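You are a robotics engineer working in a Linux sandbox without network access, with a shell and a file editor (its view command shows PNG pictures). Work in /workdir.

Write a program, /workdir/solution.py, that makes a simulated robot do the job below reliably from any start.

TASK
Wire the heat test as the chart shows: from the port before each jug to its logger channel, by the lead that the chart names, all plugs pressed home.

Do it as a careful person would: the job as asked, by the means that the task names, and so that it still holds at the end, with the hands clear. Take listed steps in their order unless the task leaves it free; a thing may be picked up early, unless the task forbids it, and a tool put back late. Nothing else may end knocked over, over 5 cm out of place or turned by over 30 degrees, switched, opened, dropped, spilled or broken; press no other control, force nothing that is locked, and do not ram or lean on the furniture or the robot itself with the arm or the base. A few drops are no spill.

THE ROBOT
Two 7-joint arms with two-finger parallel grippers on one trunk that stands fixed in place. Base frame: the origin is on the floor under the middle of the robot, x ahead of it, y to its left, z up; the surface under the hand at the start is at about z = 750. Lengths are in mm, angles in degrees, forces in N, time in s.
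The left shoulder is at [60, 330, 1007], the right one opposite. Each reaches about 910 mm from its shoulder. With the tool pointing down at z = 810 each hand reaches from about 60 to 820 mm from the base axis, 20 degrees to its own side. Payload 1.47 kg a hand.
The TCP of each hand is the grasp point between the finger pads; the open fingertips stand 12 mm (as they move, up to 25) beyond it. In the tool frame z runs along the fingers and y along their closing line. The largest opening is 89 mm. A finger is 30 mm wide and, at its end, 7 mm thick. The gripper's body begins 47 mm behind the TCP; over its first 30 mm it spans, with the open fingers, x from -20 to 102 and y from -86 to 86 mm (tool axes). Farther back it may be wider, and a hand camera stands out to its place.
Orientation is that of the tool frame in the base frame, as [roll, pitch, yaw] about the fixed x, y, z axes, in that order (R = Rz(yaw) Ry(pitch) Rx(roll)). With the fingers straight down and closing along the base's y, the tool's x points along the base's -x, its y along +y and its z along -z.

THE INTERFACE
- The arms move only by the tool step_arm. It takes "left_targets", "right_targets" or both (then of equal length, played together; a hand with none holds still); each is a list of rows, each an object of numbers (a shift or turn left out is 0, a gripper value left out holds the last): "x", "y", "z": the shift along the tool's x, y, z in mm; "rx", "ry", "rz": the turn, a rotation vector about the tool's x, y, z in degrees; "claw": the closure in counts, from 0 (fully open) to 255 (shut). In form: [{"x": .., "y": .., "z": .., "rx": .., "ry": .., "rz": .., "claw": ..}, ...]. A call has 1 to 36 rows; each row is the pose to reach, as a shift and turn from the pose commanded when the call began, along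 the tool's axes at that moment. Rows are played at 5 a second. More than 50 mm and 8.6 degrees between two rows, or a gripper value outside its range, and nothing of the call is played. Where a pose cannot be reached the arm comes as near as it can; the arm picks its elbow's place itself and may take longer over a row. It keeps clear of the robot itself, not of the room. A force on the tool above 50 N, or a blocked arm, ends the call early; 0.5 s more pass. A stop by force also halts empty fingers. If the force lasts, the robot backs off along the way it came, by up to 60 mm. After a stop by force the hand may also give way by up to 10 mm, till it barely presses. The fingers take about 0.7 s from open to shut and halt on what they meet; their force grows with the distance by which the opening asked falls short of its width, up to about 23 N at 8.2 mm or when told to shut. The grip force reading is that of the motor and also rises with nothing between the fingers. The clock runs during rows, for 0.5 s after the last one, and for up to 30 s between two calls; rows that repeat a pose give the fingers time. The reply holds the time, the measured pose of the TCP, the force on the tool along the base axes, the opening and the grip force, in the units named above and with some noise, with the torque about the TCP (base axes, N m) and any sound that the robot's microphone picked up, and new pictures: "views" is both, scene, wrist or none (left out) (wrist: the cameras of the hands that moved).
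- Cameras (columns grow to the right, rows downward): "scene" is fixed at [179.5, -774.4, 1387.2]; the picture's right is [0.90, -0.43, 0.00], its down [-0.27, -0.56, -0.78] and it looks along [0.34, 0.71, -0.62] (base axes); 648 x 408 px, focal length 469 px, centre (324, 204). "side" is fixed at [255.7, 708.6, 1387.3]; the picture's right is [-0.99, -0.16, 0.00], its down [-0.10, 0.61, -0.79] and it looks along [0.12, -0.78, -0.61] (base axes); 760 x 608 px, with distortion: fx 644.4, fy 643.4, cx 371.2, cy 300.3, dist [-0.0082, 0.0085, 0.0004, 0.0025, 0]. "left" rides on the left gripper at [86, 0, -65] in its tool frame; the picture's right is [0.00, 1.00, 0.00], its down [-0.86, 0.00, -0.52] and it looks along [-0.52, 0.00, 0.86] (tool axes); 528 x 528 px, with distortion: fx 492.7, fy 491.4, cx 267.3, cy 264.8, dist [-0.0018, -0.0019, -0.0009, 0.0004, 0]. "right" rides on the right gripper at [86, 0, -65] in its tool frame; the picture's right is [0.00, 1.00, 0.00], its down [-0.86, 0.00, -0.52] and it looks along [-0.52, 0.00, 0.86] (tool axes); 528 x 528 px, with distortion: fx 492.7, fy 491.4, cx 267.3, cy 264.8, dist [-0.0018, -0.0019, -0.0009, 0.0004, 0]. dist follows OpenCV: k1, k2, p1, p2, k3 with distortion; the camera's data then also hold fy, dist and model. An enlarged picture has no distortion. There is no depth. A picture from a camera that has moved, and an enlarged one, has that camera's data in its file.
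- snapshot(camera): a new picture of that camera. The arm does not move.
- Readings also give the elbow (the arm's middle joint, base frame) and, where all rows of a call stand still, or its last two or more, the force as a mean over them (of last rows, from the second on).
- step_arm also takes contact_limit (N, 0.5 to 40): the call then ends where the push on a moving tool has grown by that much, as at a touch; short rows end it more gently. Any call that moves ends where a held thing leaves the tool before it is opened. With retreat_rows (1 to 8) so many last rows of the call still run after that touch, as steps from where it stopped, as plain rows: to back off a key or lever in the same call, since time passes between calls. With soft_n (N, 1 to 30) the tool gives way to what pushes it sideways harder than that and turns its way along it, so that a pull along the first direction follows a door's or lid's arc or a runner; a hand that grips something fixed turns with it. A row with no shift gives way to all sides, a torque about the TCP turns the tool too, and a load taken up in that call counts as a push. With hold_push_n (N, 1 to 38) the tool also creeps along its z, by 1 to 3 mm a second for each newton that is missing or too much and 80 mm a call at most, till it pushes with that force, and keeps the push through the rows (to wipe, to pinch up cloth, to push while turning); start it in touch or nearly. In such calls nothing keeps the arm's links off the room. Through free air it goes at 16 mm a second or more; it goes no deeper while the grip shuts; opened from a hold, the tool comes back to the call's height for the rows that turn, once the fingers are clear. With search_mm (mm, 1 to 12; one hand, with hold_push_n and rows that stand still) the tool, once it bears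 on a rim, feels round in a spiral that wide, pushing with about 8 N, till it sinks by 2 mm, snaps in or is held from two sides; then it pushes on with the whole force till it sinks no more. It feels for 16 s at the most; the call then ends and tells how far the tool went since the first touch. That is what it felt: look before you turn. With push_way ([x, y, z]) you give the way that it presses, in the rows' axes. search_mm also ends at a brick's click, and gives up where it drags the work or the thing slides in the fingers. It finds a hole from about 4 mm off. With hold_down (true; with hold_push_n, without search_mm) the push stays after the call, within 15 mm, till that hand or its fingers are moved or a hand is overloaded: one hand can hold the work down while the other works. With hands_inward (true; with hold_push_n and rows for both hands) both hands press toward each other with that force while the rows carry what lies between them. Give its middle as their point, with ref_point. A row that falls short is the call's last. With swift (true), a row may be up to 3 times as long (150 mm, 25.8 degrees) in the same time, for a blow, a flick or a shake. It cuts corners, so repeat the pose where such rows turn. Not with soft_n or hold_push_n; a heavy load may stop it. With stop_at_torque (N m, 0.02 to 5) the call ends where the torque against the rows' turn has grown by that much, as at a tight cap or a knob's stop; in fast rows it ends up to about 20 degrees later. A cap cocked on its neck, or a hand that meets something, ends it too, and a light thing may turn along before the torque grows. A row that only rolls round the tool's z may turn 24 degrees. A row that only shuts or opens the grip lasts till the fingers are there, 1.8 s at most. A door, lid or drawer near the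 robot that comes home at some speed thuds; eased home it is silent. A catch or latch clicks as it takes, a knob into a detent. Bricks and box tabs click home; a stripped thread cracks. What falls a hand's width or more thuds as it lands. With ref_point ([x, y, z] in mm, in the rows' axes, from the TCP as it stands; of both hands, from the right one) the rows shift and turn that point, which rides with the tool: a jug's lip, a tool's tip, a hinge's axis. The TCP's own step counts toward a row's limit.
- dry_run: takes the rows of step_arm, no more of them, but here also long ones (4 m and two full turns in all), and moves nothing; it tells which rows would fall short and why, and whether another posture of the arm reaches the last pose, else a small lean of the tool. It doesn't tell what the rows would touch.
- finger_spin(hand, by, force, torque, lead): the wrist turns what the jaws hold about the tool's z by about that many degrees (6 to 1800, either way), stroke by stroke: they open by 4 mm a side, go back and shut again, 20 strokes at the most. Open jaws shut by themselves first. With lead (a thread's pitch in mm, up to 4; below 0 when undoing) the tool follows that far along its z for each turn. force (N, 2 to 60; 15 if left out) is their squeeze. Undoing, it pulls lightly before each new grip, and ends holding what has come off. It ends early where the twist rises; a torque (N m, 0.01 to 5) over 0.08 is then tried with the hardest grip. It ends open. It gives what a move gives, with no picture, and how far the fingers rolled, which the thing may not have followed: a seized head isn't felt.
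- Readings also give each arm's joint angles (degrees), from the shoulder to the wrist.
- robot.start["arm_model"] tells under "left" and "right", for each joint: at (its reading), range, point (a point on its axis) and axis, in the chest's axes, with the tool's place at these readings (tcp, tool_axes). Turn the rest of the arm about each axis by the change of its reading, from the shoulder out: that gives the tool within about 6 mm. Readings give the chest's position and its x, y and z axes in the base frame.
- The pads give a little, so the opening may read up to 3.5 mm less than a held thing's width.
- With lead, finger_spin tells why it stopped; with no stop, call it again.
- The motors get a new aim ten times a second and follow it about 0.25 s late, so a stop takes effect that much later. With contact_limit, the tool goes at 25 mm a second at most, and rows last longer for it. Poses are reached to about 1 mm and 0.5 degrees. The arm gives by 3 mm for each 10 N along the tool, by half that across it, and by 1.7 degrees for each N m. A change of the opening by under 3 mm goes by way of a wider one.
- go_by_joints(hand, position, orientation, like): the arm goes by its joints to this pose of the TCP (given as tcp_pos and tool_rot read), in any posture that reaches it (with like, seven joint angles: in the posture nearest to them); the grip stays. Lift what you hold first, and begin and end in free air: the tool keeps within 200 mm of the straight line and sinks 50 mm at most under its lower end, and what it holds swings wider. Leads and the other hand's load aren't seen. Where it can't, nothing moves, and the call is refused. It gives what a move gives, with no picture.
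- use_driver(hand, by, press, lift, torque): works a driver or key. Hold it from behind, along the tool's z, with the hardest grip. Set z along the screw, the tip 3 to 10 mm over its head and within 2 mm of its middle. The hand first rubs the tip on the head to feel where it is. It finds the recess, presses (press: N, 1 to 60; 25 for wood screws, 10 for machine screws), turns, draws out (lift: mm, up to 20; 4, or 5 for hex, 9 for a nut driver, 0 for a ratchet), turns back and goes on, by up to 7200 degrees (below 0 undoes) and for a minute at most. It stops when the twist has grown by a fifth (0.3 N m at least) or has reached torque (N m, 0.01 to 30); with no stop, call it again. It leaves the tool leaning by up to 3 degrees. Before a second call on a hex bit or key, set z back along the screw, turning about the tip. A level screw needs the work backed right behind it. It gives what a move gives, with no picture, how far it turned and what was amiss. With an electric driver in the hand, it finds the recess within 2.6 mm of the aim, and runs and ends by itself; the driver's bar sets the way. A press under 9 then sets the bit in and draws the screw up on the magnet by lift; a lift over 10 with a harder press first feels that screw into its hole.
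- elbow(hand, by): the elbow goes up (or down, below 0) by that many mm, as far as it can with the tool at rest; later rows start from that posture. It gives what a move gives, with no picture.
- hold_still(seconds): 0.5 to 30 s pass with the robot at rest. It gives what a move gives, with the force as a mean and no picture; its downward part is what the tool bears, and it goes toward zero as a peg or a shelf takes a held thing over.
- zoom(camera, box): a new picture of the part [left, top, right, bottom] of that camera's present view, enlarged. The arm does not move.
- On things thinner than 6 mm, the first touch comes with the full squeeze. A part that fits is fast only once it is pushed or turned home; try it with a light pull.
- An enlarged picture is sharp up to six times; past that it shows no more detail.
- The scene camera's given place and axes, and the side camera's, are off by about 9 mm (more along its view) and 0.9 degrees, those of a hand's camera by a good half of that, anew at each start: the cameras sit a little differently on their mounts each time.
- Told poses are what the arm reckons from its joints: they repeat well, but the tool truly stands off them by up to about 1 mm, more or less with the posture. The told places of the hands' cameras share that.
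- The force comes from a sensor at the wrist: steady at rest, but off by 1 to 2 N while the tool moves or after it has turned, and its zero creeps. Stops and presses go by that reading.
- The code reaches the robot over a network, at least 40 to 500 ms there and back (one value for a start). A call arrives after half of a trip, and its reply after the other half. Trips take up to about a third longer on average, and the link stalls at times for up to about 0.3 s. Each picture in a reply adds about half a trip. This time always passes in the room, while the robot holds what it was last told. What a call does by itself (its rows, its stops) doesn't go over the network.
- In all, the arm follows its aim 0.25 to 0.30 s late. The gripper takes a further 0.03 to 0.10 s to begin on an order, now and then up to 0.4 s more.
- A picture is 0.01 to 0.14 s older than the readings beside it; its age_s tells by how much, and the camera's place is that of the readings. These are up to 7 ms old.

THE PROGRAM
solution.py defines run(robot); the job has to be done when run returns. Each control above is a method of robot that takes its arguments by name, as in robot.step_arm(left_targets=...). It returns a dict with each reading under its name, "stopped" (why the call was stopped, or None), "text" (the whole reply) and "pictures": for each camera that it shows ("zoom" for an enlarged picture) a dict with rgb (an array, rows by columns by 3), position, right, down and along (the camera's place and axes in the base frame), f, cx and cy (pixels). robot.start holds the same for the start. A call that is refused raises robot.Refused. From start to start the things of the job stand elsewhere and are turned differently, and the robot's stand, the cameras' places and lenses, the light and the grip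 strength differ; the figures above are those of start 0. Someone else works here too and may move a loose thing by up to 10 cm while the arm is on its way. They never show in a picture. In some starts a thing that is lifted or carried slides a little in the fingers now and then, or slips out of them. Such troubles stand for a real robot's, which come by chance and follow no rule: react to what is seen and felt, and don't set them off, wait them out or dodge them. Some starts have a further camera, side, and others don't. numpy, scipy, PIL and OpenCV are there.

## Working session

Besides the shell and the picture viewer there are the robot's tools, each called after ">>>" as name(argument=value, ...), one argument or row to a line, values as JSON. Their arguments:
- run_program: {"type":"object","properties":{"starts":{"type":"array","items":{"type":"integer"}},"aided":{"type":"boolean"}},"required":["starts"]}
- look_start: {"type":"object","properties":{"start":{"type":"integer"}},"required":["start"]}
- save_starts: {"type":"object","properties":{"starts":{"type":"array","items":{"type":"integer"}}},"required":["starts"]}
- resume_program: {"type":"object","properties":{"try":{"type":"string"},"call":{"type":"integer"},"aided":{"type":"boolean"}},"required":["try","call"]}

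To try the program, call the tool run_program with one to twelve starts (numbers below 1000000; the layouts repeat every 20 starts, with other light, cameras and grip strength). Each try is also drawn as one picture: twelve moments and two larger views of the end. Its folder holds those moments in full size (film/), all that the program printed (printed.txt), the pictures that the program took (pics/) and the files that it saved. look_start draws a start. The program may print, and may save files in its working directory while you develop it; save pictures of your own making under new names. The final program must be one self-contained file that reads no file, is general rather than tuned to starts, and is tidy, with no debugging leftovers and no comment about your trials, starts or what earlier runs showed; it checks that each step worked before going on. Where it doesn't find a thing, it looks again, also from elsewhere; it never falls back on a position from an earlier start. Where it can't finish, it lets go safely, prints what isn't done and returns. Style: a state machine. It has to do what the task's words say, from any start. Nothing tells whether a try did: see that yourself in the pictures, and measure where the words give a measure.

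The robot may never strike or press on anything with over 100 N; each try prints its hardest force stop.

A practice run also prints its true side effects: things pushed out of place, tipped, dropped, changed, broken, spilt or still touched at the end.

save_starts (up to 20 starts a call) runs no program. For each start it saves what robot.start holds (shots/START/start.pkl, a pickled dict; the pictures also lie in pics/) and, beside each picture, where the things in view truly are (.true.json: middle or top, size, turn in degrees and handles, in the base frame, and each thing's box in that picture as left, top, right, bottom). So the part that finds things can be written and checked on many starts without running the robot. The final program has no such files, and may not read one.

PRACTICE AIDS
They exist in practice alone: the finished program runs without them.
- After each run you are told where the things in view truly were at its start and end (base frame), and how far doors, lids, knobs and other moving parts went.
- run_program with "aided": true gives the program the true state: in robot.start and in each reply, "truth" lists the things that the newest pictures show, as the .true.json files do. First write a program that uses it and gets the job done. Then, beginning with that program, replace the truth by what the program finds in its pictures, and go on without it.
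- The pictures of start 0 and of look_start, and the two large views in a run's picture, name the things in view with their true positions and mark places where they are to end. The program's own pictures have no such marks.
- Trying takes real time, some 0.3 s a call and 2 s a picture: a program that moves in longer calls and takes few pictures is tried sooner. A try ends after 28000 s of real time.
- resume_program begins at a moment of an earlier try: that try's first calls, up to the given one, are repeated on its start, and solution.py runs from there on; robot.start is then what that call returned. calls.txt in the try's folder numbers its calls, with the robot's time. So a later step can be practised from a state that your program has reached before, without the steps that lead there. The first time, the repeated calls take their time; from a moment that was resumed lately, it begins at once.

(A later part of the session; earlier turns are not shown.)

```bash
cd /workdir && ls && wc -l parts/*.py && cat parts/70_job.py
```

```text
dev
o1
o2
parts
parts_016
parts_020wb
parts_023
pics
runs
shots
solution.py
start0
v
  150 parts/10_geometry.py
  140 parts/20_board.py
  171 parts/30_plugs.py
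   95 parts/40_chart.py
  193 parts/50_rig.py
  116 parts/60_plans.py
  553 parts/70_job.py
 1418 total
# ---------------------------------------------------------------- the job

# Where a hand's camera looks: target in the board's frame (y toward the hand's own side), distance,
# heading (toward the other side) and slant.
BOARD_LOOKS = [((0, 40, 55), 330, 30, 58), ((0, 60, 55), 300, 40, 25), ((0, 100, 55), 330, 85, 25)]
CHART_LOOKS = [((350, 0, 170), 720, 16, 68), ((350, 0, 190), 700, 6, 58), ((350, 0, 190), 760, 24, 58)]
PLUG_LOOKS = [((-160, 280, 0), 400, 90, 0), ((-160, 410, 0), 420, 90, -12), ((-160, 150, 0), 400, 90, 18)]
STRAY_LOOKS = [((-50, 80, 20), 400, 30, 30), ((-50, 300, 20), 400, 10, 30), ((-110, 200, 20), 440, 60, 45)]
CHECK_LOOK = ((-20, 140, 60), 400, 20, 50)
READY_LOOK = ((-60, 0, 0), 560, 40, 30)
# Where glare or a cable hides a socket from the side, it is looked at with another of these headings and slants.
SIDE_LOOKS = [(0, 55), (15, 55), (-18, 47)]

# Where the pin feels for the socket after each look at it, as (ahead, across). Under load the wrist
# gives and the pin skids ahead, so it is set down a little short.
POKES = [[(-1.2, 0)],
         [(-1.2, 0), (-3.6, 0), (1.2, 0)],
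         [(-2.4, 1.8), (-2.4, -1.8), (0, 1.8), (0, -1.8), (-6, 0), (3.6, 0)]]
# Places of the open hand at a standing plug, as (ahead, up) from where it would grip one that is home.
# The strokes comb the fingertips past the plug's foot, forth or back.
STAND_OFF, CLEAR_OFF = (-32, 40), (-32, 150)
COMB_STROKES = [[(-4, 10), (-4, -4), (30, -4), (30, 8), (0, 8)], [(0, 12), (32, 12), (32, -4), (-8, -4), (-8, 4)]]
FLUSH = 2.0
PRESS_LIMIT, SNAG_LIMIT = 27.0, 12.0
ARM_GIVE = 0.18  # mm for each newton
TRIES_PER_LEAD, REGRIPS_PER_PLUG = 27, 8


class Job:
    """The state machine. Each state does one step, checks it and returns the next state."""

    def __init__(self, robot):
        self.rig = Rig(robot)
        self.hand = None        # the hand at work; the other one is parked
        self.boards = {}        # the board's place as each arm reckons it
        self.board = None       # that of the hand at work
        self.views = {}         # what was seen, by subject
        self.wiring = {}        # for each lead's colour: its port and its channel
        self.lanes = {}         # for each lead's colour: its x on the table, in the board's frame
        self.loose = []         # the loose plugs, as last seen
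        self.mistaken = []      # what was taken for a plug of the wanted lead, and was none
        self.filled = {}        # for each socket with a plug in it: the hand that put it there
        self.mouths = {}        # and where that hand saw the socket's mouth
        self.pressed = set()    # those whose plugs were heard or felt to go home
        self.seated = set()     # those whose plugs were then seen to sit flush
        self.tries = Counter()
        self.regrips = Counter()  # of the plug in each socket
        self.grasps = []        # those tried since a plug was last lifted, each with its lead's colour
        # The plug in work: where it is and is to go, and how it is held.
        self.colour = self.plug = self.socket = self.mouth = self.heading = self.grasp = self.held = None

    def run(self):
        state = self.survey
        while state:
            state = state()

    # ------------------------------------------------------------ helpers

    def park(self, hand):
        pose = camera_pose([370, 640 * SIDE[hand], TABLE_Z], 400, -60 * SIDE[hand], 10)
        return self.rig.swing(hand, pose, REST_POSTURE) or self.rig.travel(hand, pose)

    def rise(self):
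        """Bring the working hand up to where it may swing. If a lead holds it back, let that slide off."""
        rig, hand = self.rig, self.hand
        for opening in (OPEN, SNUG, OPEN, SNUG):
            pose = rig.pose(hand)
            height = pose.place[2] - TABLE_Z
            if height > 250 or rig.move(hand, pose.shifted((280 - height) * Z), contact_limit=SNAG_LIMIT):
                return
            slack = rig.pose(hand).shifted(30 * unit(rig.force(hand) - 3 * Z))
            rig.move(hand, slack, contact_limit=SNAG_LIMIT)
            upright = turn(np.cross(slack.axes[:, 2], -Z), np.degrees(1)) @ slack.axes
            self.go(Pose(slack.place, upright), opening=opening, contact_limit=SNAG_LIMIT)

    def use(self, hand):
        if self.hand:
            self.rise()
        if self.hand != hand:
            self.park(OTHER[hand])
        self.hand, self.board = hand, self.boards[hand]

    def look_pose(self, target, distance, heading, slant):
        target = self.board.to_base(np.multiply(target, [1, SIDE[self.hand], 1]))
        return camera_pose(target, distance, self.board.yaw - heading * SIDE[self.hand], slant)

    def tour(self, hand, looks, opening=OPEN):
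        """Put this hand to work and give a view from each of the looks that it reaches."""
        self.use(hand)
        self.rig.swing(hand, self.look_pose(*looks[0]))
        for look in looks:
            if self.rig.travel(hand, self.look_pose(*look), opening=opening, settle=1):
                yield self.rig.look(hand)

    def space(self, on_table=False):
        """What is in the hand's way; for work on the table that includes the probe wires and other loose plugs."""
        standing = [Plug(None, self.board.to_base(SOCKETS[k]), -Z) for k in self.filled if k != self.socket]
        if not on_table:
            return Space(self.board, standing)
        loose = [plug for plug in self.loose if plug.colour != self.colour]
        return Space(self.board, standing + loose, FIXTURES + PROBE_WIRES)

    def passable(self, *poses, opening=AJAR):
        return (self.space().admits([self.rig.pose(self.hand), *poses], opening)
                and self.rig.can_move(self.hand, *poses))

    def go(self, *poses, opening, **options):
        return (self.passable(*poses, opening=opening)
                and self.rig.move(self.hand, *poses, opening=opening, settle=1, **options))

    def haul(self, *poses):
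        """Move with a lead in the hand; stop if it snags."""
        return self.rig.move(self.hand, *poses, step=25, settle=1, contact_limit=SNAG_LIMIT)

    def note_plugs(self, view, heights=(BODY_RADIUS,), tilt=3.0):
        """The loose plugs in this view, the surest first."""
        found = []
        for height, colour in itertools.product(heights, filter(self.open_sockets, self.wiring)):
            spots = self.board.to_base(level_grid(np.arange(-290, 120, 2.0), np.arange(-600, 600, 2.0), height))
            found += find_plugs(view, colour, spots, tilt)
        standing = self.board.to_base(SOCKETS[list(self.filled)] + 15 * Z) - view.place
        found = [plug for plug in distinct(found, -15.0) if plug.score > (0.67 if LEAD_HUES[plug.colour] else 0.82)
                 and (np.linalg.norm(np.cross(standing, unit(plug.at(-15.0) - view.place)), axis=1) > 12).all()]
        self.loose = ([plug for plug in self.loose if not view.shows(plug.at([-46, 30]))]
                      + [plug for plug in found if plug.score > 0.87])
        return found

    def open_sockets(self, colour):
        """The lead's sockets that are neither done nor given up."""
        return [socket for socket in self.wiring[colour]
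                if socket not in self.seated and self.regrips[socket] < REGRIPS_PER_PLUG]

    def sags_clear(self, colour):
        """Whether the lead, once it is strung, hangs with its middle over no socket that is still to be filled."""
        empty = [socket for other in self.wiring if other != colour for socket in self.open_sockets(other)]
        return bool((abs(SOCKETS[empty, 1] - SOCKETS[list(self.wiring[colour]), 1].mean()) > 12).all())

    def levelled(self, plug):
        """The plug laid exactly on the table, or None if it doesn't lie about so."""
        middle, way = self.board.from_base(plug.at(-15.0)), unit(plug.way * [1, 1, 0])
        if middle[2] > BODY_RADIUS + 5 or angle_between(way, plug.way) > 8:
            return None
        return replace(plug, shoulder=self.board.to_base([*middle[:2], BODY_RADIUS]) + 15 * way, way=way)

    def holds(self):
        return self.rig.shut[self.hand] and -1.5 < self.rig.width(self.hand) - self.grasp.width < 2.5

    def over_socket(self, shift, heading=None):
        """The tool's pose that holds the plug upright, its tip shifted so from the socket's mouth."""
        side = turn(Z, self.heading if heading is None else heading) @ -X
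        return holding_pose(self.held, self.mouth + shift, -Z, side)

    def headings(self):
        """The ways in which the hand can point at the socket, clear of the plugs beside it."""
        space = self.space()
        inward = [32, 42, 24, 15, 52, 5, -10, 65]
        if self.socket >= len(CHANNELS) and self.hand == "right":
            inward = [-22] + sorted(inward)  # away from the probe wire
        headings = self.board.yaw - SIDE[self.hand] * np.array(inward)
        return [heading for heading in headings if space.room(self.over_socket(-15 * Z, heading), 18) > 0.5]

    def at_plug(self, *places):
        """The tool's poses at these places (ahead, up) from its grip on a plug that is home."""
        return [self.over_socket(turn(Z, self.heading) @ [ahead, 0, up - PIN_LENGTH]) for ahead, up in places]

    def side_views(self):
        """The socket and the pin over it as the other hand sees them, across this hand's line of sight.

        Gives one view at most, shifted so that both hands agree on the socket's place.
        """
        other, views = OTHER[self.hand], []
        mouth = self.boards[other].to_base(SOCKETS[self.socket])
        across = min(90 + (self.heading - self.board.yaw) * SIDE[self.hand], 75)
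        for aside, slant in np.roll(SIDE_LOOKS, -self.tries["looks at the socket"], 0):
            pose = camera_pose(mouth + 30 * Z, 420, self.board.yaw + (across + aside) * SIDE[self.hand], slant)
            if self.rig.swing(other, pose) and self.rig.move(other, pose, settle=1):
                views = [self.rig.zoom(other)]
                offset = socket_offset(views[0], mouth)
                views[0].place += self.mouth - mouth - offset
                if offset.any():
                    break
        self.park(other)
        return views

    def fit_standing(self, view, colour, socket):
        """The plug as it stands in this socket, and by how much it stands proud."""
        mouth = self.mouths[socket]
        plug = fit_plug([view], Plug(colour, mouth + 3 * Z, -Z), np.diag([0.7, 0.7, 10]), [0.3 * X], pin=False)
        return plug, plug.shoulder[2] - mouth[2]

    # ------------------------------------------------------------ states

    def survey(self):
        """Find the board roughly, then look at it, the chart and the leads with each hand."""
        self.tries["survey"] += 1
        if self.tries["survey"] > 4:
            return self.finish
        views = self.views.setdefault("board", [self.rig.start_view(hand) for hand in SIDE])
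        found = find_board(views)
        # Till the board is found, look from well above, farther ahead each time.
        rough = found or Board(np.array([380.0 + 70 * self.tries["survey"], 0, TABLE_Z + 120]), 0.0)
        self.boards, self.rig.space = dict.fromkeys(SIDE, rough), Space(rough)
        self.views.update(chart=[], leads=[])
        for hand in SIDE:
            self.views["chart"] += self.tour(hand, CHART_LOOKS[:1])
            views += self.tour(hand, BOARD_LOOKS, SURVEY_OPENING)
            self.views["leads"] += self.tour(hand, PLUG_LOOKS[:1], SURVEY_OPENING)
        views += self.views["leads"]
        return self.calibrate if found else self.survey

    def calibrate(self):
        """For each hand, fit the board's exact place and the camera's mount and colour cast."""
        for hand in SIDE:
            views = [view for view in self.views["board"] if view.hand == hand]
            if fit := fit_camera(views):
                self.boards[hand], self.rig.mounts[hand] = fit
                self.rig.gains[hand] *= colour_gains(views, self.boards[hand])
            for view in views + self.views["chart"]:
                self.rig.correct(view)
            if not fit:
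                return self.survey
        self.use(self.hand)
        return self.read

    def read(self):
        """Read the chart, from further places if need be, and note where each lead lies."""
        labels, ports = (find(self.views["board"], self.boards) for find in (channel_labels, port_colours))
        if not labels or ports is None:
            return self.survey
        views = itertools.chain(self.views["chart"], *(self.tour(hand, CHART_LOOKS[1:]) for hand in SIDE))
        self.wiring = next(filter(None, (read_chart(view, self.board, labels, ports) for view in views)), {})
        for view in self.views["leads"]:
            self.note_plugs(view)
        for colour in self.wiring:
            xs = [self.board.from_base(plug.at(-40.0))[0] for plug in self.loose if plug.colour == colour]
            self.lanes[colour] = np.mean(xs or PLUG_LOOKS[0][0][0])
        return self.choose if self.wiring else self.survey

    def choose(self):
        """Go on with a lead, or take the one nearest the board. One that gives trouble or sags badly waits."""
        waiting = [colour for colour in filter(self.open_sockets, self.wiring) if self.tries[colour] < TRIES_PER_LEAD]
        if not waiting:
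            return self.inspect
        self.colour = min(waiting, key=lambda colour: (self.tries[colour] // 9, len(self.open_sockets(colour)),
                                                       not self.sags_clear(colour), -self.lanes[colour]))
        self.tries[self.colour] += 1
        self.loose = [plug for plug in self.loose if self.open_sockets(plug.colour)]
        self.socket = next((socket for socket in self.open_sockets(self.colour) if socket in self.filled), None)
        return self.find if self.socket is None else self.revisit

    def find(self):
        """Look for a loose plug of the lead, its port's end first: on the table, then all round the board."""
        sockets, port = self.open_sockets(self.colour), self.wiring[self.colour][0]
        port_side = np.sign(SOCKETS[port, 1])
        hands = sorted(SIDE, key=lambda hand: (SIDE[hand] == port_side) != (port in sockets))
        for (looks, *search), hand in itertools.product([(PLUG_LOOKS,), (STRAY_LOOKS, (12, 36, 62), 20)], hands):
            for view in self.tour(hand, looks):
                for plug in self.note_plugs(view, *search):
                    if plug.colour == self.colour and all(
                            np.linalg.norm(plug.shoulder - place) > 15 for colour, place in self.mistaken
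                            if colour == self.colour):
< truncated lines 284-308 >
...ay=way), shifts * [[1], [1], [5]],
                            [10 * np.cross(way, across), 20 * across], stiffness=0.001)
            plug = wide if wide.score > plug.score + 0.03 else plug
        if tail_contrast(views, plug.reversed()) > tail_contrast(views, plug):
            plug = fit_plug(views, plug.reversed(), shifts, [4 * Z, 4 * across])
        if plug.score < (0.65 if LEAD_HUES[self.colour] else 0.8) or colour_of(views[-1], plug) != self.colour:
            self.mistaken.append((self.colour, self.plug.shoulder))
            return self.choose
        self.plug = self.levelled(plug) or plug
        return self.plan

    def plan(self):
        """Choose a grasp with room to pinch the plug, or at least to drag it, and bring a hand over it."""
        space, plug = self.space(on_table=True), self.plug
        leftward = plug.way[1] + self.board.from_base(plug.shoulder)[1] / 500
        failed = [grasp for colour, grasp in self.grasps if colour == self.colour]
        for lowest, grasp in itertools.product((4.5, 11), GRASPS):
            if grasp in failed or sum(other.along == grasp.along for other in failed) > 2 or any(
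                    space.room(grasp.pose(plug, height), grasp.opening) < 0.1 for height in (lowest, 15, 60)):
                continue
            self.grasp, path = grasp, [grasp.pose(plug, 60), grasp.pose(plug, 22)]
            for hand in sorted(SIDE, key=lambda hand: -SIDE[hand] * leftward):
                if self.rig.arms[hand].posture(grasp.pose(plug)) is None:
                    continue
                if hand != self.hand or not self.rig.pose(hand).near(path[0], 300, 50) or not self.passable(*path):
                    self.use(hand)
                    self.rig.swing(hand, path[0].shifted((TABLE_Z + 320 - path[0].place[2]) * Z - 30 * X))
                if self.passable(*path, opening=grasp.opening):
                    self.grasps.append((self.colour, grasp))
                    over = (self.rig.move(hand, path[0], opening=grasp.opening)
                            and self.rig.move(hand, path[1], settle=1, contact_limit=5))
                    return self.aim if over else self.choose
        self.tries[self.colour] += 2
        self.grasps.clear()
        return self.choose

    def aim(self):
        """Take a last look from just over the plug."""
        view, up, lying = self.rig.look(self.hand), self.grasp.up(self.plug), self.levelled(self.plug)
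        views, rise = ([view], 0.5) if lying else ([self.views["plug"][-1], view], 3)
        plug = fit_plug(views, self.plug, np.diag([2.5, 2.5, rise]), [3 * up, 2 * rise * np.cross(up, self.plug.way)],
                        stiffness=0.001, tail=False)
        if plug.score < 0.7 or colour_of(view, plug) != self.colour:
            return self.choose
        self.plug = self.levelled(plug) or plug
        return self.pinch

    def pinch(self):
        """Lower the fingers round the plug, narrow them so that no cable gets in, touch down and shut them."""
        rig, hand, grasp, up = self.rig, self.hand, self.grasp, self.grasp.up(self.plug)
        rig.move(hand, grasp.pose(self.plug, 18), grasp.pose(self.plug, 5.5), step=2, contact_limit=3)
        rig.grip(hand, grasp.width + 1.5)
        rig.move(hand, grasp.pose(self.plug, -2), step=1.5, contact_limit=3)
        short = (rig.pose(hand).place - grasp.pose(self.plug).place) @ up
        if short > 6:
            return self.drag if short < 2 * BODY_RADIUS else self.back_off
        rig.grip(hand, 0)
        if abs(rig.width(hand) - grasp.width) > 1.2:
            return self.back_off
        held = self.plug.within(rig.pose(hand))
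        self.held = replace(held, shoulder=held.shoulder * [1, 0, 1], way=unit(held.way * [1, 0, 1]))
        return self.lift

    def drag(self):
        """The fingers came down on something beside the plug: push it aside between them."""
        pose = self.rig.pose(self.hand).shifted(1.0 * Z)
        across = unit(pose.axes[:, 1] * [1, 1, 0])
        middle = self.board.to_base([PLUG_LOOKS[0][0][0], 0, 0])
        across *= np.sign(across @ ((middle - self.plug.shoulder) * [1, 0.1, 0]))
        self.rig.move(self.hand, pose, pose.shifted(30 * across), step=4, contact_limit=8)
        return self.back_off

    def lift(self):
        """Lift the plug; from on or beside the board, bring it out in front of that."""
        pose, (x, _, z) = self.rig.pose(self.hand), self.board.from_base(self.plug.at(-15.0))
        if x < -65:
            path = [pose.shifted(max(58 - z, 10) * Z - 15 * self.plug.way)]
        else:
            path = [pose.shifted(max(125 - z, 10) * Z + ahead * X) for ahead in (0, -130 - x)]
        if not self.haul(*path) or not self.holds():
            return self.back_off
        self.grasps.clear()
        self.tries["looks at the socket"] = 0
        return self.carry if self.grasp.inserts else self.lay_down

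    def carry(self):
        """Stand the plug upright in front of its socket and bring it over that."""
        self.mouth, side = self.board.to_base(SOCKETS[self.socket]), SIDE[self.hand]
        before = turn(Z, self.board.yaw) @ [-102 - SOCKETS[self.socket, 0], 10 * side, 60]
        for self.heading in self.headings():
            path = [self.over_socket(before, self.board.yaw - 60 * side),
                    self.over_socket(45 * Z), self.over_socket(22 * Z)]
            if self.passable(*path, self.over_socket(0 * Z)):
                return self.align if self.haul(*path) else self.back_off
        return self.lay_down

    def align(self):
        """See with both hands' cameras how the plug sits in the fingers now, and where the socket is."""
        if not self.holds() or not self.rig.pose(self.hand).near(self.over_socket(22 * Z), 10, 5):
            return self.back_off
        others, view = self.side_views(), self.rig.look(self.hand)
        self.mouth = self.mouth + socket_offset(view, self.mouth)
        plug, hinge = self.held.out_of(view.tool), view.tool.axes[:, 1]
        normal = np.cross(hinge, plug.way)
        plug = fit_plug([view, *others], plug, [4 * plug.way, hinge, 2 * len(others) * normal],
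                        [normal, 8 * len(others) * hinge], pivot=-22.0, tail=False)
        self.held = plug.within(view.tool)
        turned = angle_between(self.held.way, Grasp().held(self.colour).way)
        fit_to_enter = self.holds() and turned < 13 and colour_of(view, plug, 0.4) in (self.colour, "white")
        return self.enter if fit_to_enter else self.back_off

    def enter(self):
        """Feel the pin into the socket."""
        rig, hand = self.rig, self.hand
        for offset in POKES[self.tries["looks at the socket"]]:
            shift = turn(Z, self.heading) @ [*offset, 0]
            above, inside = self.over_socket(shift + 5 * Z), self.over_socket(shift - 8 * Z)
            if not rig.move(hand, above, step=5, contact_limit=6):
                break
            rig.move(hand, above.shifted(-3 * Z), inside, step=1.5, contact_limit=11)
            if not self.holds():
                return self.back_off
            if rig.pose(hand).place[2] < inside.place[2] + 2.5:
                self.filled[self.socket], self.mouths[self.socket] = hand, self.mouth
                return self.press
            rig.move(hand, rig.pose(hand).shifted(6 * Z))
        self.tries["looks at the socket"] += 1
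        rig.move(hand, self.over_socket(22 * Z), step=10, settle=1)
        return self.align if self.tries["looks at the socket"] < len(POKES) else self.back_off

    def press(self):
        """Push the plug in by steps, giving way sideways so that it cannot jam, till it snaps home."""
        rig, hand = self.rig, self.hand
        snaps, force = rig.sounds["snap"], rig.force(hand)
        for _ in range(16):
            force = rig.nudge(hand, ARM_GIVE * force * [1, 1, 0] - np.clip(0.3 * (PRESS_LIMIT - force[2]), 0, 4) * Z)
            proud = self.held.out_of(rig.pose(hand)).shoulder[2] - self.mouth[2]
            if rig.sounds["snap"] > snaps or not self.holds() or proud < -8:
                break
        if rig.sounds["snap"] > snaps:
            force = rig.nudge(hand, ARM_GIVE * force * [1, 1, 0] - 1.5 * Z)
            self.pressed.add(self.socket)
        elif self.regrips[self.socket] and force[2] > 0.7 * PRESS_LIMIT:
            self.pressed.add(self.socket)
        rig.nudge(hand, ARM_GIVE * force)
        return self.release

    def release(self):
        """Let go and draw the hand back the way it points."""
        self.rig.grip(self.hand, SNUG + 2)
        self.rig.move(self.hand, *self.at_plug(STAND_OFF), step=20, settle=1)
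        return self.verify

    def verify(self):
        """See whether the plug sits flush on its socket."""
        self.plug, proud = self.fit_standing(self.rig.look(self.hand), self.colour, self.socket)
        if self.socket in self.pressed and self.plug.score > 0.4 and proud < FLUSH:
            self.seated.add(self.socket)
            return self.withdraw
        worth_another_try = self.socket in self.filled and self.socket in self.open_sockets(self.colour)
        return self.regrip if worth_another_try else self.withdraw

    def withdraw(self):
        """Take the hand up and away from the board."""
        self.rise()
        self.rig.travel(self.hand, self.look_pose(*READY_LOOK), opening=OPEN)
        return self.choose

    def revisit(self):
        """Go back to a plug that stands in its socket, but may not be home."""
        self.use(self.filled[self.socket])
        self.held, self.mouth = Grasp().held(self.colour), self.mouths[self.socket]
        self.rig.swing(self.hand, self.look_pose(*READY_LOOK))
        for self.heading in self.headings():
            if self.go(*self.at_plug(CLEAR_OFF, STAND_OFF), opening=SNUG):
                return self.verify
        return self.choose

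    def regrip(self):
        """Take the standing plug afresh. If it is as proud as a cable is thick, comb that out from under it."""
        rig, hand, count = self.rig, self.hand, self.regrips[self.socket]
        self.regrips[self.socket] += 1
        self.grasp, self.held = Grasp(), Grasp().held(self.colour)
        self.mouth = np.r_[self.plug.shoulder[:2], self.mouths[self.socket][2]]
        proud = max(self.plug.shoulder[2] - self.mouth[2], 0) if self.plug.score > 0.4 else 10
        headings = np.roll(sorted(self.headings(), key=lambda heading: abs(heading - self.board.yaw)), count // 2 * -3)
        strokes = [COMB_STROKES[count % 2], []] if FLUSH < proud < 7 else [[]]
        for stroke, self.heading in itertools.product(strokes, headings):
            path = self.at_plug(STAND_OFF, *stroke, (0, proud))
            if self.passable(*path, opening=SNUG - 1):
                if rig.move(hand, *path, step=3, opening=SNUG, contact_limit=12):
                    rig.grip(hand, 0)
                break
        if rig.width(hand) < PIN_RADIUS:
            del self.filled[self.socket], self.regrips[self.socket]
            self.pressed.discard(self.socket)
        return self.press if self.holds() else self.release

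    def lay_down(self):
        """Lay the plug on a free spot of the table, its pin outward, to take it afresh."""
        rig, hand, (port, channel) = self.rig, self.hand, self.wiring[self.colour]
        side = np.sign(SOCKETS[port, 1]) * (1 if self.socket == port else -1)
        far = np.clip(400 - abs(SOCKETS[port, 1]), 0, 250) if self.socket == channel and port in self.filled else 250
        now = np.cross(Z, rig.pose(hand).axes[:, 1]) * self.grasp.facing
        wanted = turn(Z, self.board.yaw) @ Y * side
        swing = np.degrees(np.arctan2(np.cross(now, wanted)[2], now @ wanted))
        spots = sorted(itertools.product(range(-220, -110, 8), (0, -40, 40)),
                       key=lambda spot: abs(spot[0] - self.lanes[self.colour]) + abs(spot[1]))
        space = self.space(on_table=True)
        for part in (1, 0.7, 0.4, 0):
            way = turn(Z, part * swing) @ unit(now)
            plugs = (Plug(None, self.board.to_base([x, side * (far + y), BODY_RADIUS]) + 15 * way, way)
                     for x, y in spots)
            poses = (holding_pose(self.held, plug.at(PIN_LENGTH), way, Z) for plug in plugs
                     if part < 1 or space.room(Grasp().pose(plug, 6), 30) > 5)
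            free = (pose for pose in poses
                    if min(space.room(pose.shifted(8 * Z + 20 * way), 30), space.room(pose.shifted(8 * Z), 10)) > 3)
            paths = ([pose.shifted(70 * Z), pose.shifted(25 * Z)] for pose in itertools.islice(free, 5))
            if path := next((path for path in paths if self.passable(*path)), None):
                self.haul(*path)
                break
        pose = rig.pose(hand)
        rig.move(hand, pose.shifted((TABLE_Z + 15 - pose.place[2]) * Z), step=3, contact_limit=3)
        rig.grip(hand, self.grasp.opening)
        return self.choose

    def back_off(self):
        """After a step that failed: lay down what is still held, else open the fingers; then begin afresh."""
        if not self.holds() or self.rig.pose(self.hand).place[2] < TABLE_Z + 50:
            self.rig.grip(self.hand, max(self.grasp.opening, self.rig.width(self.hand) + 5))
            return self.choose
        raised = self.rig.pose(self.hand).shifted(35 * Z)
        ahead = min(-120 - self.board.from_base(raised.place)[0], 0)
        self.haul(raised, raised.shifted(ahead * X))
        return self.lay_down

    def inspect(self):
        """Look at all plugs. Go back to any that isn't seen in its place, and to all if one was heard to pop."""
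        self.tries["inspect"] += 1
        views = [view for hand in (self.hand, OTHER[self.hand]) for view in self.tour(hand, [CHECK_LOOK])]
        popped = self.rig.sounds.pop("pop", 0)
        doubts = set()
        for colour, sockets in self.wiring.items():
            for socket in self.seated.intersection(sockets):
                mouth = self.board.to_base(SOCKETS[socket])
                fits = [self.fit_standing(view, colour, socket) for view in views
                        if view.shows([mouth, mouth + 40 * Z])]
                seen = any(plug.score > 0.4 and proud < 9 for plug, proud in fits)
                if popped or not seen and self.tries["inspect"] == 1:
                    doubts.add(socket)
        self.seated -= doubts
        self.pressed -= doubts
        return self.choose if doubts else self.finish

    def finish(self):
        """Park the hand and tell what is not done."""
        self.rise()
        self.park(self.hand)
        if not self.wiring:
            print("Not done: the board was not found or the chart not read.")
        for colour, sockets in self.wiring.items():
            for socket in set(sockets) - self.seated:
                place = f"channel {socket + 1}" if socket < len(CHANNELS) else "its jug's port"
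                print(f"Not done: the {colour} lead is not home in {place}.")


def run(robot):
    Job(robot).run()
```

```bash
cd /workdir && cat parts/50_rig.py parts/60_plans.py
```

```text
# ---------------------------------------------------------------- moving and looking

CAMERA_IN_TOOL = np.array([86.0, 0.0, -65.0])
CAMERA_LEAN = 31.2
WORK_POSTURE = np.array([-45.0, -30.0, 75.0, 120.0, 10.0, 70.0, 115.0])
REST_POSTURE = np.array([-45.0, 0.0, 0.0, 100.0, -10.0, 70.0, 80.0])


def camera_pose(target, distance, heading, slant):
    """The tool's pose whose camera looks at target along heading, slant degrees off straight down."""
    axes = turn(Z, heading) @ turn(Y, CAMERA_LEAN - slant) @ TOOL_DOWN
    along = turn(Z, heading) @ turn(Y, -slant) @ -Z
    return Pose(np.asarray(target) - distance * along - axes @ CAMERA_IN_TOOL, axes)


def closure(opening):
    """The gripper's counts for an opening."""
    return int(round(np.interp(opening, [0, 16.1, 32.9, 54.1, 88.8], [255, 210, 160, 100, 0])))


class ArmModel:
    """An arm's kinematics, to choose postures with room in all joints."""

    def __init__(self, start, hand):
        model, chest = start["arm_model"][hand], np.array(start["chest position"])
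        self.side = SIDE[hand]
        self.zero, self.limits = np.array(model["at"]), np.array(model["range"])
        self.points, self.axes = np.array(model["point"]) + chest, unit(model["axis"])
        self.tool = Pose(np.array(model["tcp"]) + chest,
                         Rotation.from_matrix(np.array(model["tool_axes"]).T).as_matrix())

    def forward(self, joints):
        """For rows of joint angles: tool places, tool axes, and the joints' points and axes."""
        spin, shift = np.tile(np.eye(3), (len(joints), 1, 1)), np.zeros((len(joints), 3))
        points, axes = [], []
        for point, axis, angles in zip(self.points, self.axes, (joints - self.zero).T):
            points.append(spin @ point + shift)
            axes.append(spin @ axis)
            spin = spin @ turn(angles[:, None] * axis, 1)
            shift = points[-1] - spin @ point
        return spin @ self.tool.place + shift, spin @ self.tool.axes, np.stack(points, 1), np.stack(axes, 1)

    def solve(self, pose, joints, rounds=40, margin=10):
        """Bring rows of joint angles to a pose; also tells which of them got there."""
        for _ in range(rounds):
            place, axes, points, hinges = self.forward(joints)
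            error = np.c_[(pose.place - place) / 300,
                          Rotation.from_matrix(pose.axes @ axes.transpose(0, 2, 1)).as_rotvec()]
            effect = np.concatenate([np.cross(hinges, place[:, None] - points) / 300, hinges], 2)
            normal = effect.transpose(0, 2, 1) @ effect + 1e-3 * np.eye(6)
            step = (effect @ np.linalg.solve(normal, error[..., None]))[..., 0]
            step /= np.maximum(1, abs(step).max(1) / 0.4)[:, None]
            joints = np.clip(joints + np.degrees(step), self.limits[:, 0] + margin, self.limits[:, 1] - margin)
        return joints, np.linalg.norm(error, axis=1) < 0.01

    def posture(self, pose, like=WORK_POSTURE):
        """Joint angles near like for a pose, elbow up and on its own side, or None."""
        seeds = like + np.random.default_rng(0).normal(0, 35, (60, 7))
        joints, reached = self.solve(pose, seeds)
        elbows = self.forward(joints)[2][:, 3]
        joints = joints[reached & (elbows[:, 2] > 1050) & (elbows[:, 1] * self.side > 50)]
        if len(joints) == 0:
            return None
        room = np.minimum(joints - self.limits[:, 0], self.limits[:, 1] - joints)
        strain = ((joints - like) ** 2 + 10 * np.maximum(40 - room, 0) ** 2).sum(1)
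        return joints[strain.argmin()]


class Rig:
    """The robot's calls in terms of base-frame poses; keeps the newest readings and sounds."""

    def __init__(self, robot):
        self.robot, self.reading = robot, robot.start
        self.mounts = {hand: np.zeros(6) for hand in SIDE}
        self.gains = {hand: np.ones(3) for hand in SIDE}
        self.arms = {hand: ArmModel(robot.start, hand) for hand in SIDE}
        self.sounds = Counter()
        self.shut = dict.fromkeys(SIDE, False)  # whether the fingers were last told to shut
        self.space = None                       # what a swing has to clear, once that is known
        self.tool_in_camera = {}
        for hand in SIDE:
            camera, tool = told_camera(robot.start["pictures"][hand]), self.pose(hand)
            self.tool_in_camera[hand] = Pose(camera.from_base(tool.place), camera.axes.T @ tool.axes)

    def view(self, hand, picture):
        camera, tool = told_camera(picture), self.tool_in_camera[hand]
        tool = Pose(camera.to_base(tool.place), camera.axes @ tool.axes)
        view = View(picture, hand, tool, self.width(hand))
        self.correct(view)
        return view

    def correct(self, view):
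        view.remount(self.mounts[view.hand])
        view.balance(self.gains[view.hand])

    def start_view(self, hand):
        return self.view(hand, self.robot.start["pictures"][hand])

    def act(self, control, **arguments):
        """Call one of the robot's controls that move; tells whether it ran to its end."""
        try:
            self.reading = control(**arguments)
        except self.robot.Refused:
            return False
        for line in self.reading["text"].splitlines():
            if line.startswith("heard:"):
                self.sounds.update(word.strip() for word in line[6:].split(","))
        return not self.reading["stopped"]

    def pose(self, hand):
        axes = Rotation.from_euler("xyz", self.reading[f"{hand}_tool_rot"], degrees=True).as_matrix()
        return Pose(np.array(self.reading[f"{hand}_tcp_pos"], float), axes)

    def force(self, hand):
        return np.array(self.reading[f"{hand}_contact_force"], float)

    def width(self, hand):
        return self.reading[f"{hand}_width"]

    def play(self, hand, rows, **options):
        if "claw" in rows[0]:
            self.shut[hand] = rows[0]["claw"] == closure(0)
        return self.act(self.robot.step_arm, **{f"{hand}_targets": rows}, **options)

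    def move(self, hand, *goals, step=40.0, opening=None, settle=0, **options):
        """Go along straight lines through these poses; tells whether the last was reached."""
        path = [self.pose(hand)]
        for goal in goals:
            path += path[-1].steps_to(goal, step, 7.5)
        path = path[1:] + path[-1:] * settle
        for first in range(0, len(path), 22):
            here = self.pose(hand)
            if not here.near(path[first], 49, 8.5):
                return False
            rows = [here.row_to(pose) for pose in path[first:first + 22]]
            if opening is not None:
                rows[0]["claw"] = closure(opening)
            if not self.play(hand, rows, **options):
                return False
        return self.pose(hand).near(goals[-1], 6, 3)

    def can_move(self, hand, *goals):
        path = [self.pose(hand)]
        for goal in goals:
            path += path[-1].steps_to(goal, 100, 15)
        try:
            reply = self.robot.dry_run(**{f"{hand}_targets": [path[0].row_to(pose) for pose in path[1:]]})
        except self.robot.Refused:
            return False
        return "every row is in reach" in reply["text"]

    def swing(self, hand, goal, like=WORK_POSTURE):
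        """Go to a pose by the joints, into a roomy posture near like; higher up if the jugs are in the way."""
        arm, joints = self.arms[hand], np.array([self.reading[f"{hand}_joint angles"]])
        for lift in (0, 80, 160):
            start, end = self.pose(hand).shifted(lift * Z), goal.shifted(lift * Z)
            posture = arm.posture(end, like)
            if posture is None:
                continue
            sweep = map(Pose, *arm.forward(np.linspace(arm.solve(start, joints, margin=0)[0][0], posture, 12))[:2])
            if self.space and any(self.space.room(pose, OPEN) < 10 for pose in (goal, *sweep)):
                continue
            if lift:
                self.move(hand, start)
            angles = Rotation.from_matrix(end.axes).as_euler("xyz", degrees=True)
            arrived = self.act(self.robot.go_by_joints, hand=hand, position=end.place.tolist(),
                               orientation=angles.tolist(), like=posture.tolist()) and self.pose(hand).near(end, 6, 3)
            return arrived and (not lift or self.move(hand, goal))
        return False

    def travel(self, hand, goal, **options):
        """Go to a pose through free air: in a straight line if the joints allow, else by the joints."""
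        return (self.can_move(hand, goal) or self.swing(hand, goal)) and self.move(hand, goal, **options)

    def nudge(self, hand, shift):
        """Shift the commanded pose, keeping any push that it exerts; gives the force at rest after it."""
        rows = [dict(zip("xyz", (part * shift @ self.pose(hand).axes).tolist())) for part in (0.5, 1, 1, 1)]
        self.play(hand, rows)
        return self.force(hand)

    def grip(self, hand, opening):
        self.play(hand, [{"claw": closure(opening)}])

    def look(self, hand):
        return self.view(hand, self.robot.snapshot(camera=hand)["pictures"][hand])

    def zoom(self, hand):
        """The middle third of this hand's view, enlarged."""
        height, width = self.robot.start["pictures"][hand]["rgb"].shape[:2]
        box = [width // 3, height // 3, 2 * width // 3, 2 * height // 3]
        return self.view(hand, self.robot.zoom(camera=hand, box=box)["pictures"]["zoom"])


# ---------------------------------------------------------------- grasps and free space

OPEN, AJAR, SNUG = 88.8, 23.0, 19.0
FINGERTIP = np.array([0.0, 0.0, 25.0])

# Solids are boxes (low corner, high corner) grown by a radius. These stand fixed in the board's frame:
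# the table, the plate, the logger, the ports and the jugs with their probes.
FIXTURES = ([((-2000, -2000, -100), (2000, 2000, 0), 0), ((-55, -335, 0), (160, 335, 9), 0),
             ((-47, -96, 0), (53, 96, 55), 0)]
            + [((-47, y - 24, 0), (-9, y + 24, z), 0) for _, y, z in PORTS]
            + [((75, y, 0), (75, y, 185), 54) for _, y, _ in PORTS])
# Each jug's probe wire comes into its port from the front, on the right of the socket.
PROBE_WIRES = [((-55, y - 20, z), (-28, y - 12, z + 23), 0) for _, y, z in PORTS]


def hand_solids(opening):
    """The fingers, knuckles, palm, camera and wrist in the tool's frame, each with a step to sample it by."""
    pad = opening / 2
    half = [((-15, pad, 5), (15, pad + 7.5, 25), 4),
            ((-15, pad, -20), (15, pad + 13, 5), 7),
            ((-18, pad, -50), (18, pad + 42, -22), 12),
            ((-22, 0, -130), (32, 60, -47), 20),
            ((-62, 0, -128), (-30, 30, -86), 20),
            ((78, 0, -98), (110, 22, -62), 16),
            ((-45, 0, -280), (45, 45, -130), 30)]
    return [(*np.sort(np.multiply(corners, [1, side, 1]), 0), step) for *corners, step in half for side in (1, -1)]


def box_points(low, high, step):
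    spans = [np.linspace(a, b, int(np.ceil((b - a) / step)) + 1) for a, b in zip(low, high)]
    return np.stack(np.meshgrid(*spans), -1).reshape(-1, 3)


def box_distances(points, boxes):
    """From each point (rows) to each box (columns), below zero inside it."""
    low, high = (np.array([box[corner] for box in boxes], np.float32) for corner in (0, 1))
    points = points.astype(np.float32)[:, None]
    gaps = np.maximum(low - points, points - high)
    return np.linalg.norm(np.maximum(gaps, 0), axis=2) + np.minimum(gaps.max(2), 0)


class Space:
    """What the hand has to keep clear of: the fixtures and these plugs, each as a row of beads."""

    def __init__(self, board, plugs=(), fixtures=FIXTURES):
        beads = [(a, BODY_RADIUS) for a in np.arange(-28, 0, 4)] + [(a, PIN_RADIUS) for a in np.arange(-39, 30, 3)]
        self.board, self.fixtures = board, fixtures
        self.beads = np.reshape([plug.at(along) for plug in plugs for along, _ in beads], (-1, 3))
        self.radii = np.reshape([radius for _ in plugs for _, radius in beads], (-1, 1))

    def room(self, pose, opening):
        """The hand's least distance from the solids, below zero where it is inside one."""
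        hand = hand_solids(opening)
        points = self.board.from_base(pose.to_base(np.vstack([box_points(*solid) for solid in hand])))
        nearest = (box_distances(points, self.fixtures) - [radius for _, _, radius in self.fixtures]).min()
        return (box_distances(pose.from_base(self.beads), hand) - self.radii).min(initial=nearest)

    def admits(self, poses, opening):
        """Whether the hand stays clear on straight lines from the first of these poses through the others."""
        return all(self.room(pose, opening) > 0
                   for here, goal in itertools.pairwise(poses) for pose in here.steps_to(goal, 20, 6))


@dataclass(frozen=True)
class Grasp:
    """A way to pinch a plug. With the default place, lean and facing it can go into a socket."""
    along: float = -15.5  # where on the plug's axis the fingertips' middle is
    lean: float = 45.0    # of the hand, away from its camera
    facing: int = 1       # 1 with the camera toward the pin, -1 toward the cable
    roll: float = 0.0     # round the plug's axis
    spare: float = 8.0    # between the open fingers and the plug

    @property
    def inserts(self):
        return (self.along, self.lean, self.facing) == (Grasp.along, Grasp.lean, Grasp.facing)

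    @property
    def width(self):
        return 2 * (BODY_RADIUS if self.along < 0 else PIN_RADIUS)

    @property
    def opening(self):
        return self.width + self.spare

    def up(self, plug):
        """The side from which the fingers come: the top, or the front of a plug that hangs."""
        side = Z if abs(plug.way[2]) < 0.8 else -X
        return turn(plug.way, self.roll) @ unit(side - (side @ plug.way) * plug.way)

    def pose(self, plug, height=0.0):
        """The tool's pose, so far short of where the fingers reach the underside of the plug's body."""
        way, up = self.facing * plug.way, self.up(plug)
        axes = np.c_[way, np.cross(way, up), -up] @ turn(Y, self.lean)
        tip = plug.at(self.along) + (15 * abs(np.sin(np.radians(self.lean))) - BODY_RADIUS + height) * up
        return Pose(tip - axes @ FINGERTIP, axes)

    def held(self, colour):
        """A plug held just so, in the tool's frame."""
        plug = Plug(colour, np.zeros(3), X)
        return plug.within(self.pose(plug))


# The grasps to choose from, the best first. Those that cannot insert serve to lay a plug out afresh.
GRASPS = ([Grasp(roll=roll, spare=spare) for roll in (0, 12, -12, 35, -35) for spare in (8, 4.5)]
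          + [Grasp(along, lean, facing, roll, spare) for roll, spare in ((0, 6), (0, 3), (12, 5), (-12, 5))
             for along, lean, facing in itertools.product((-15, 17, 27, -25), (0, 25, 45, -25, -45), (1, -1))])


def holding_pose(held, tip, way, side):
    """The tool's pose that gives the held plug this tip and way, with the hand on this side of it."""
    normal = unit(np.cross(Y, held.way))
    normal *= -np.sign(normal[2])
    axes = np.c_[way, side, np.cross(way, side)] @ np.c_[held.way, normal, np.cross(held.way, normal)].T
    return Pose(tip - axes @ held.at(PIN_LENGTH), axes)
```

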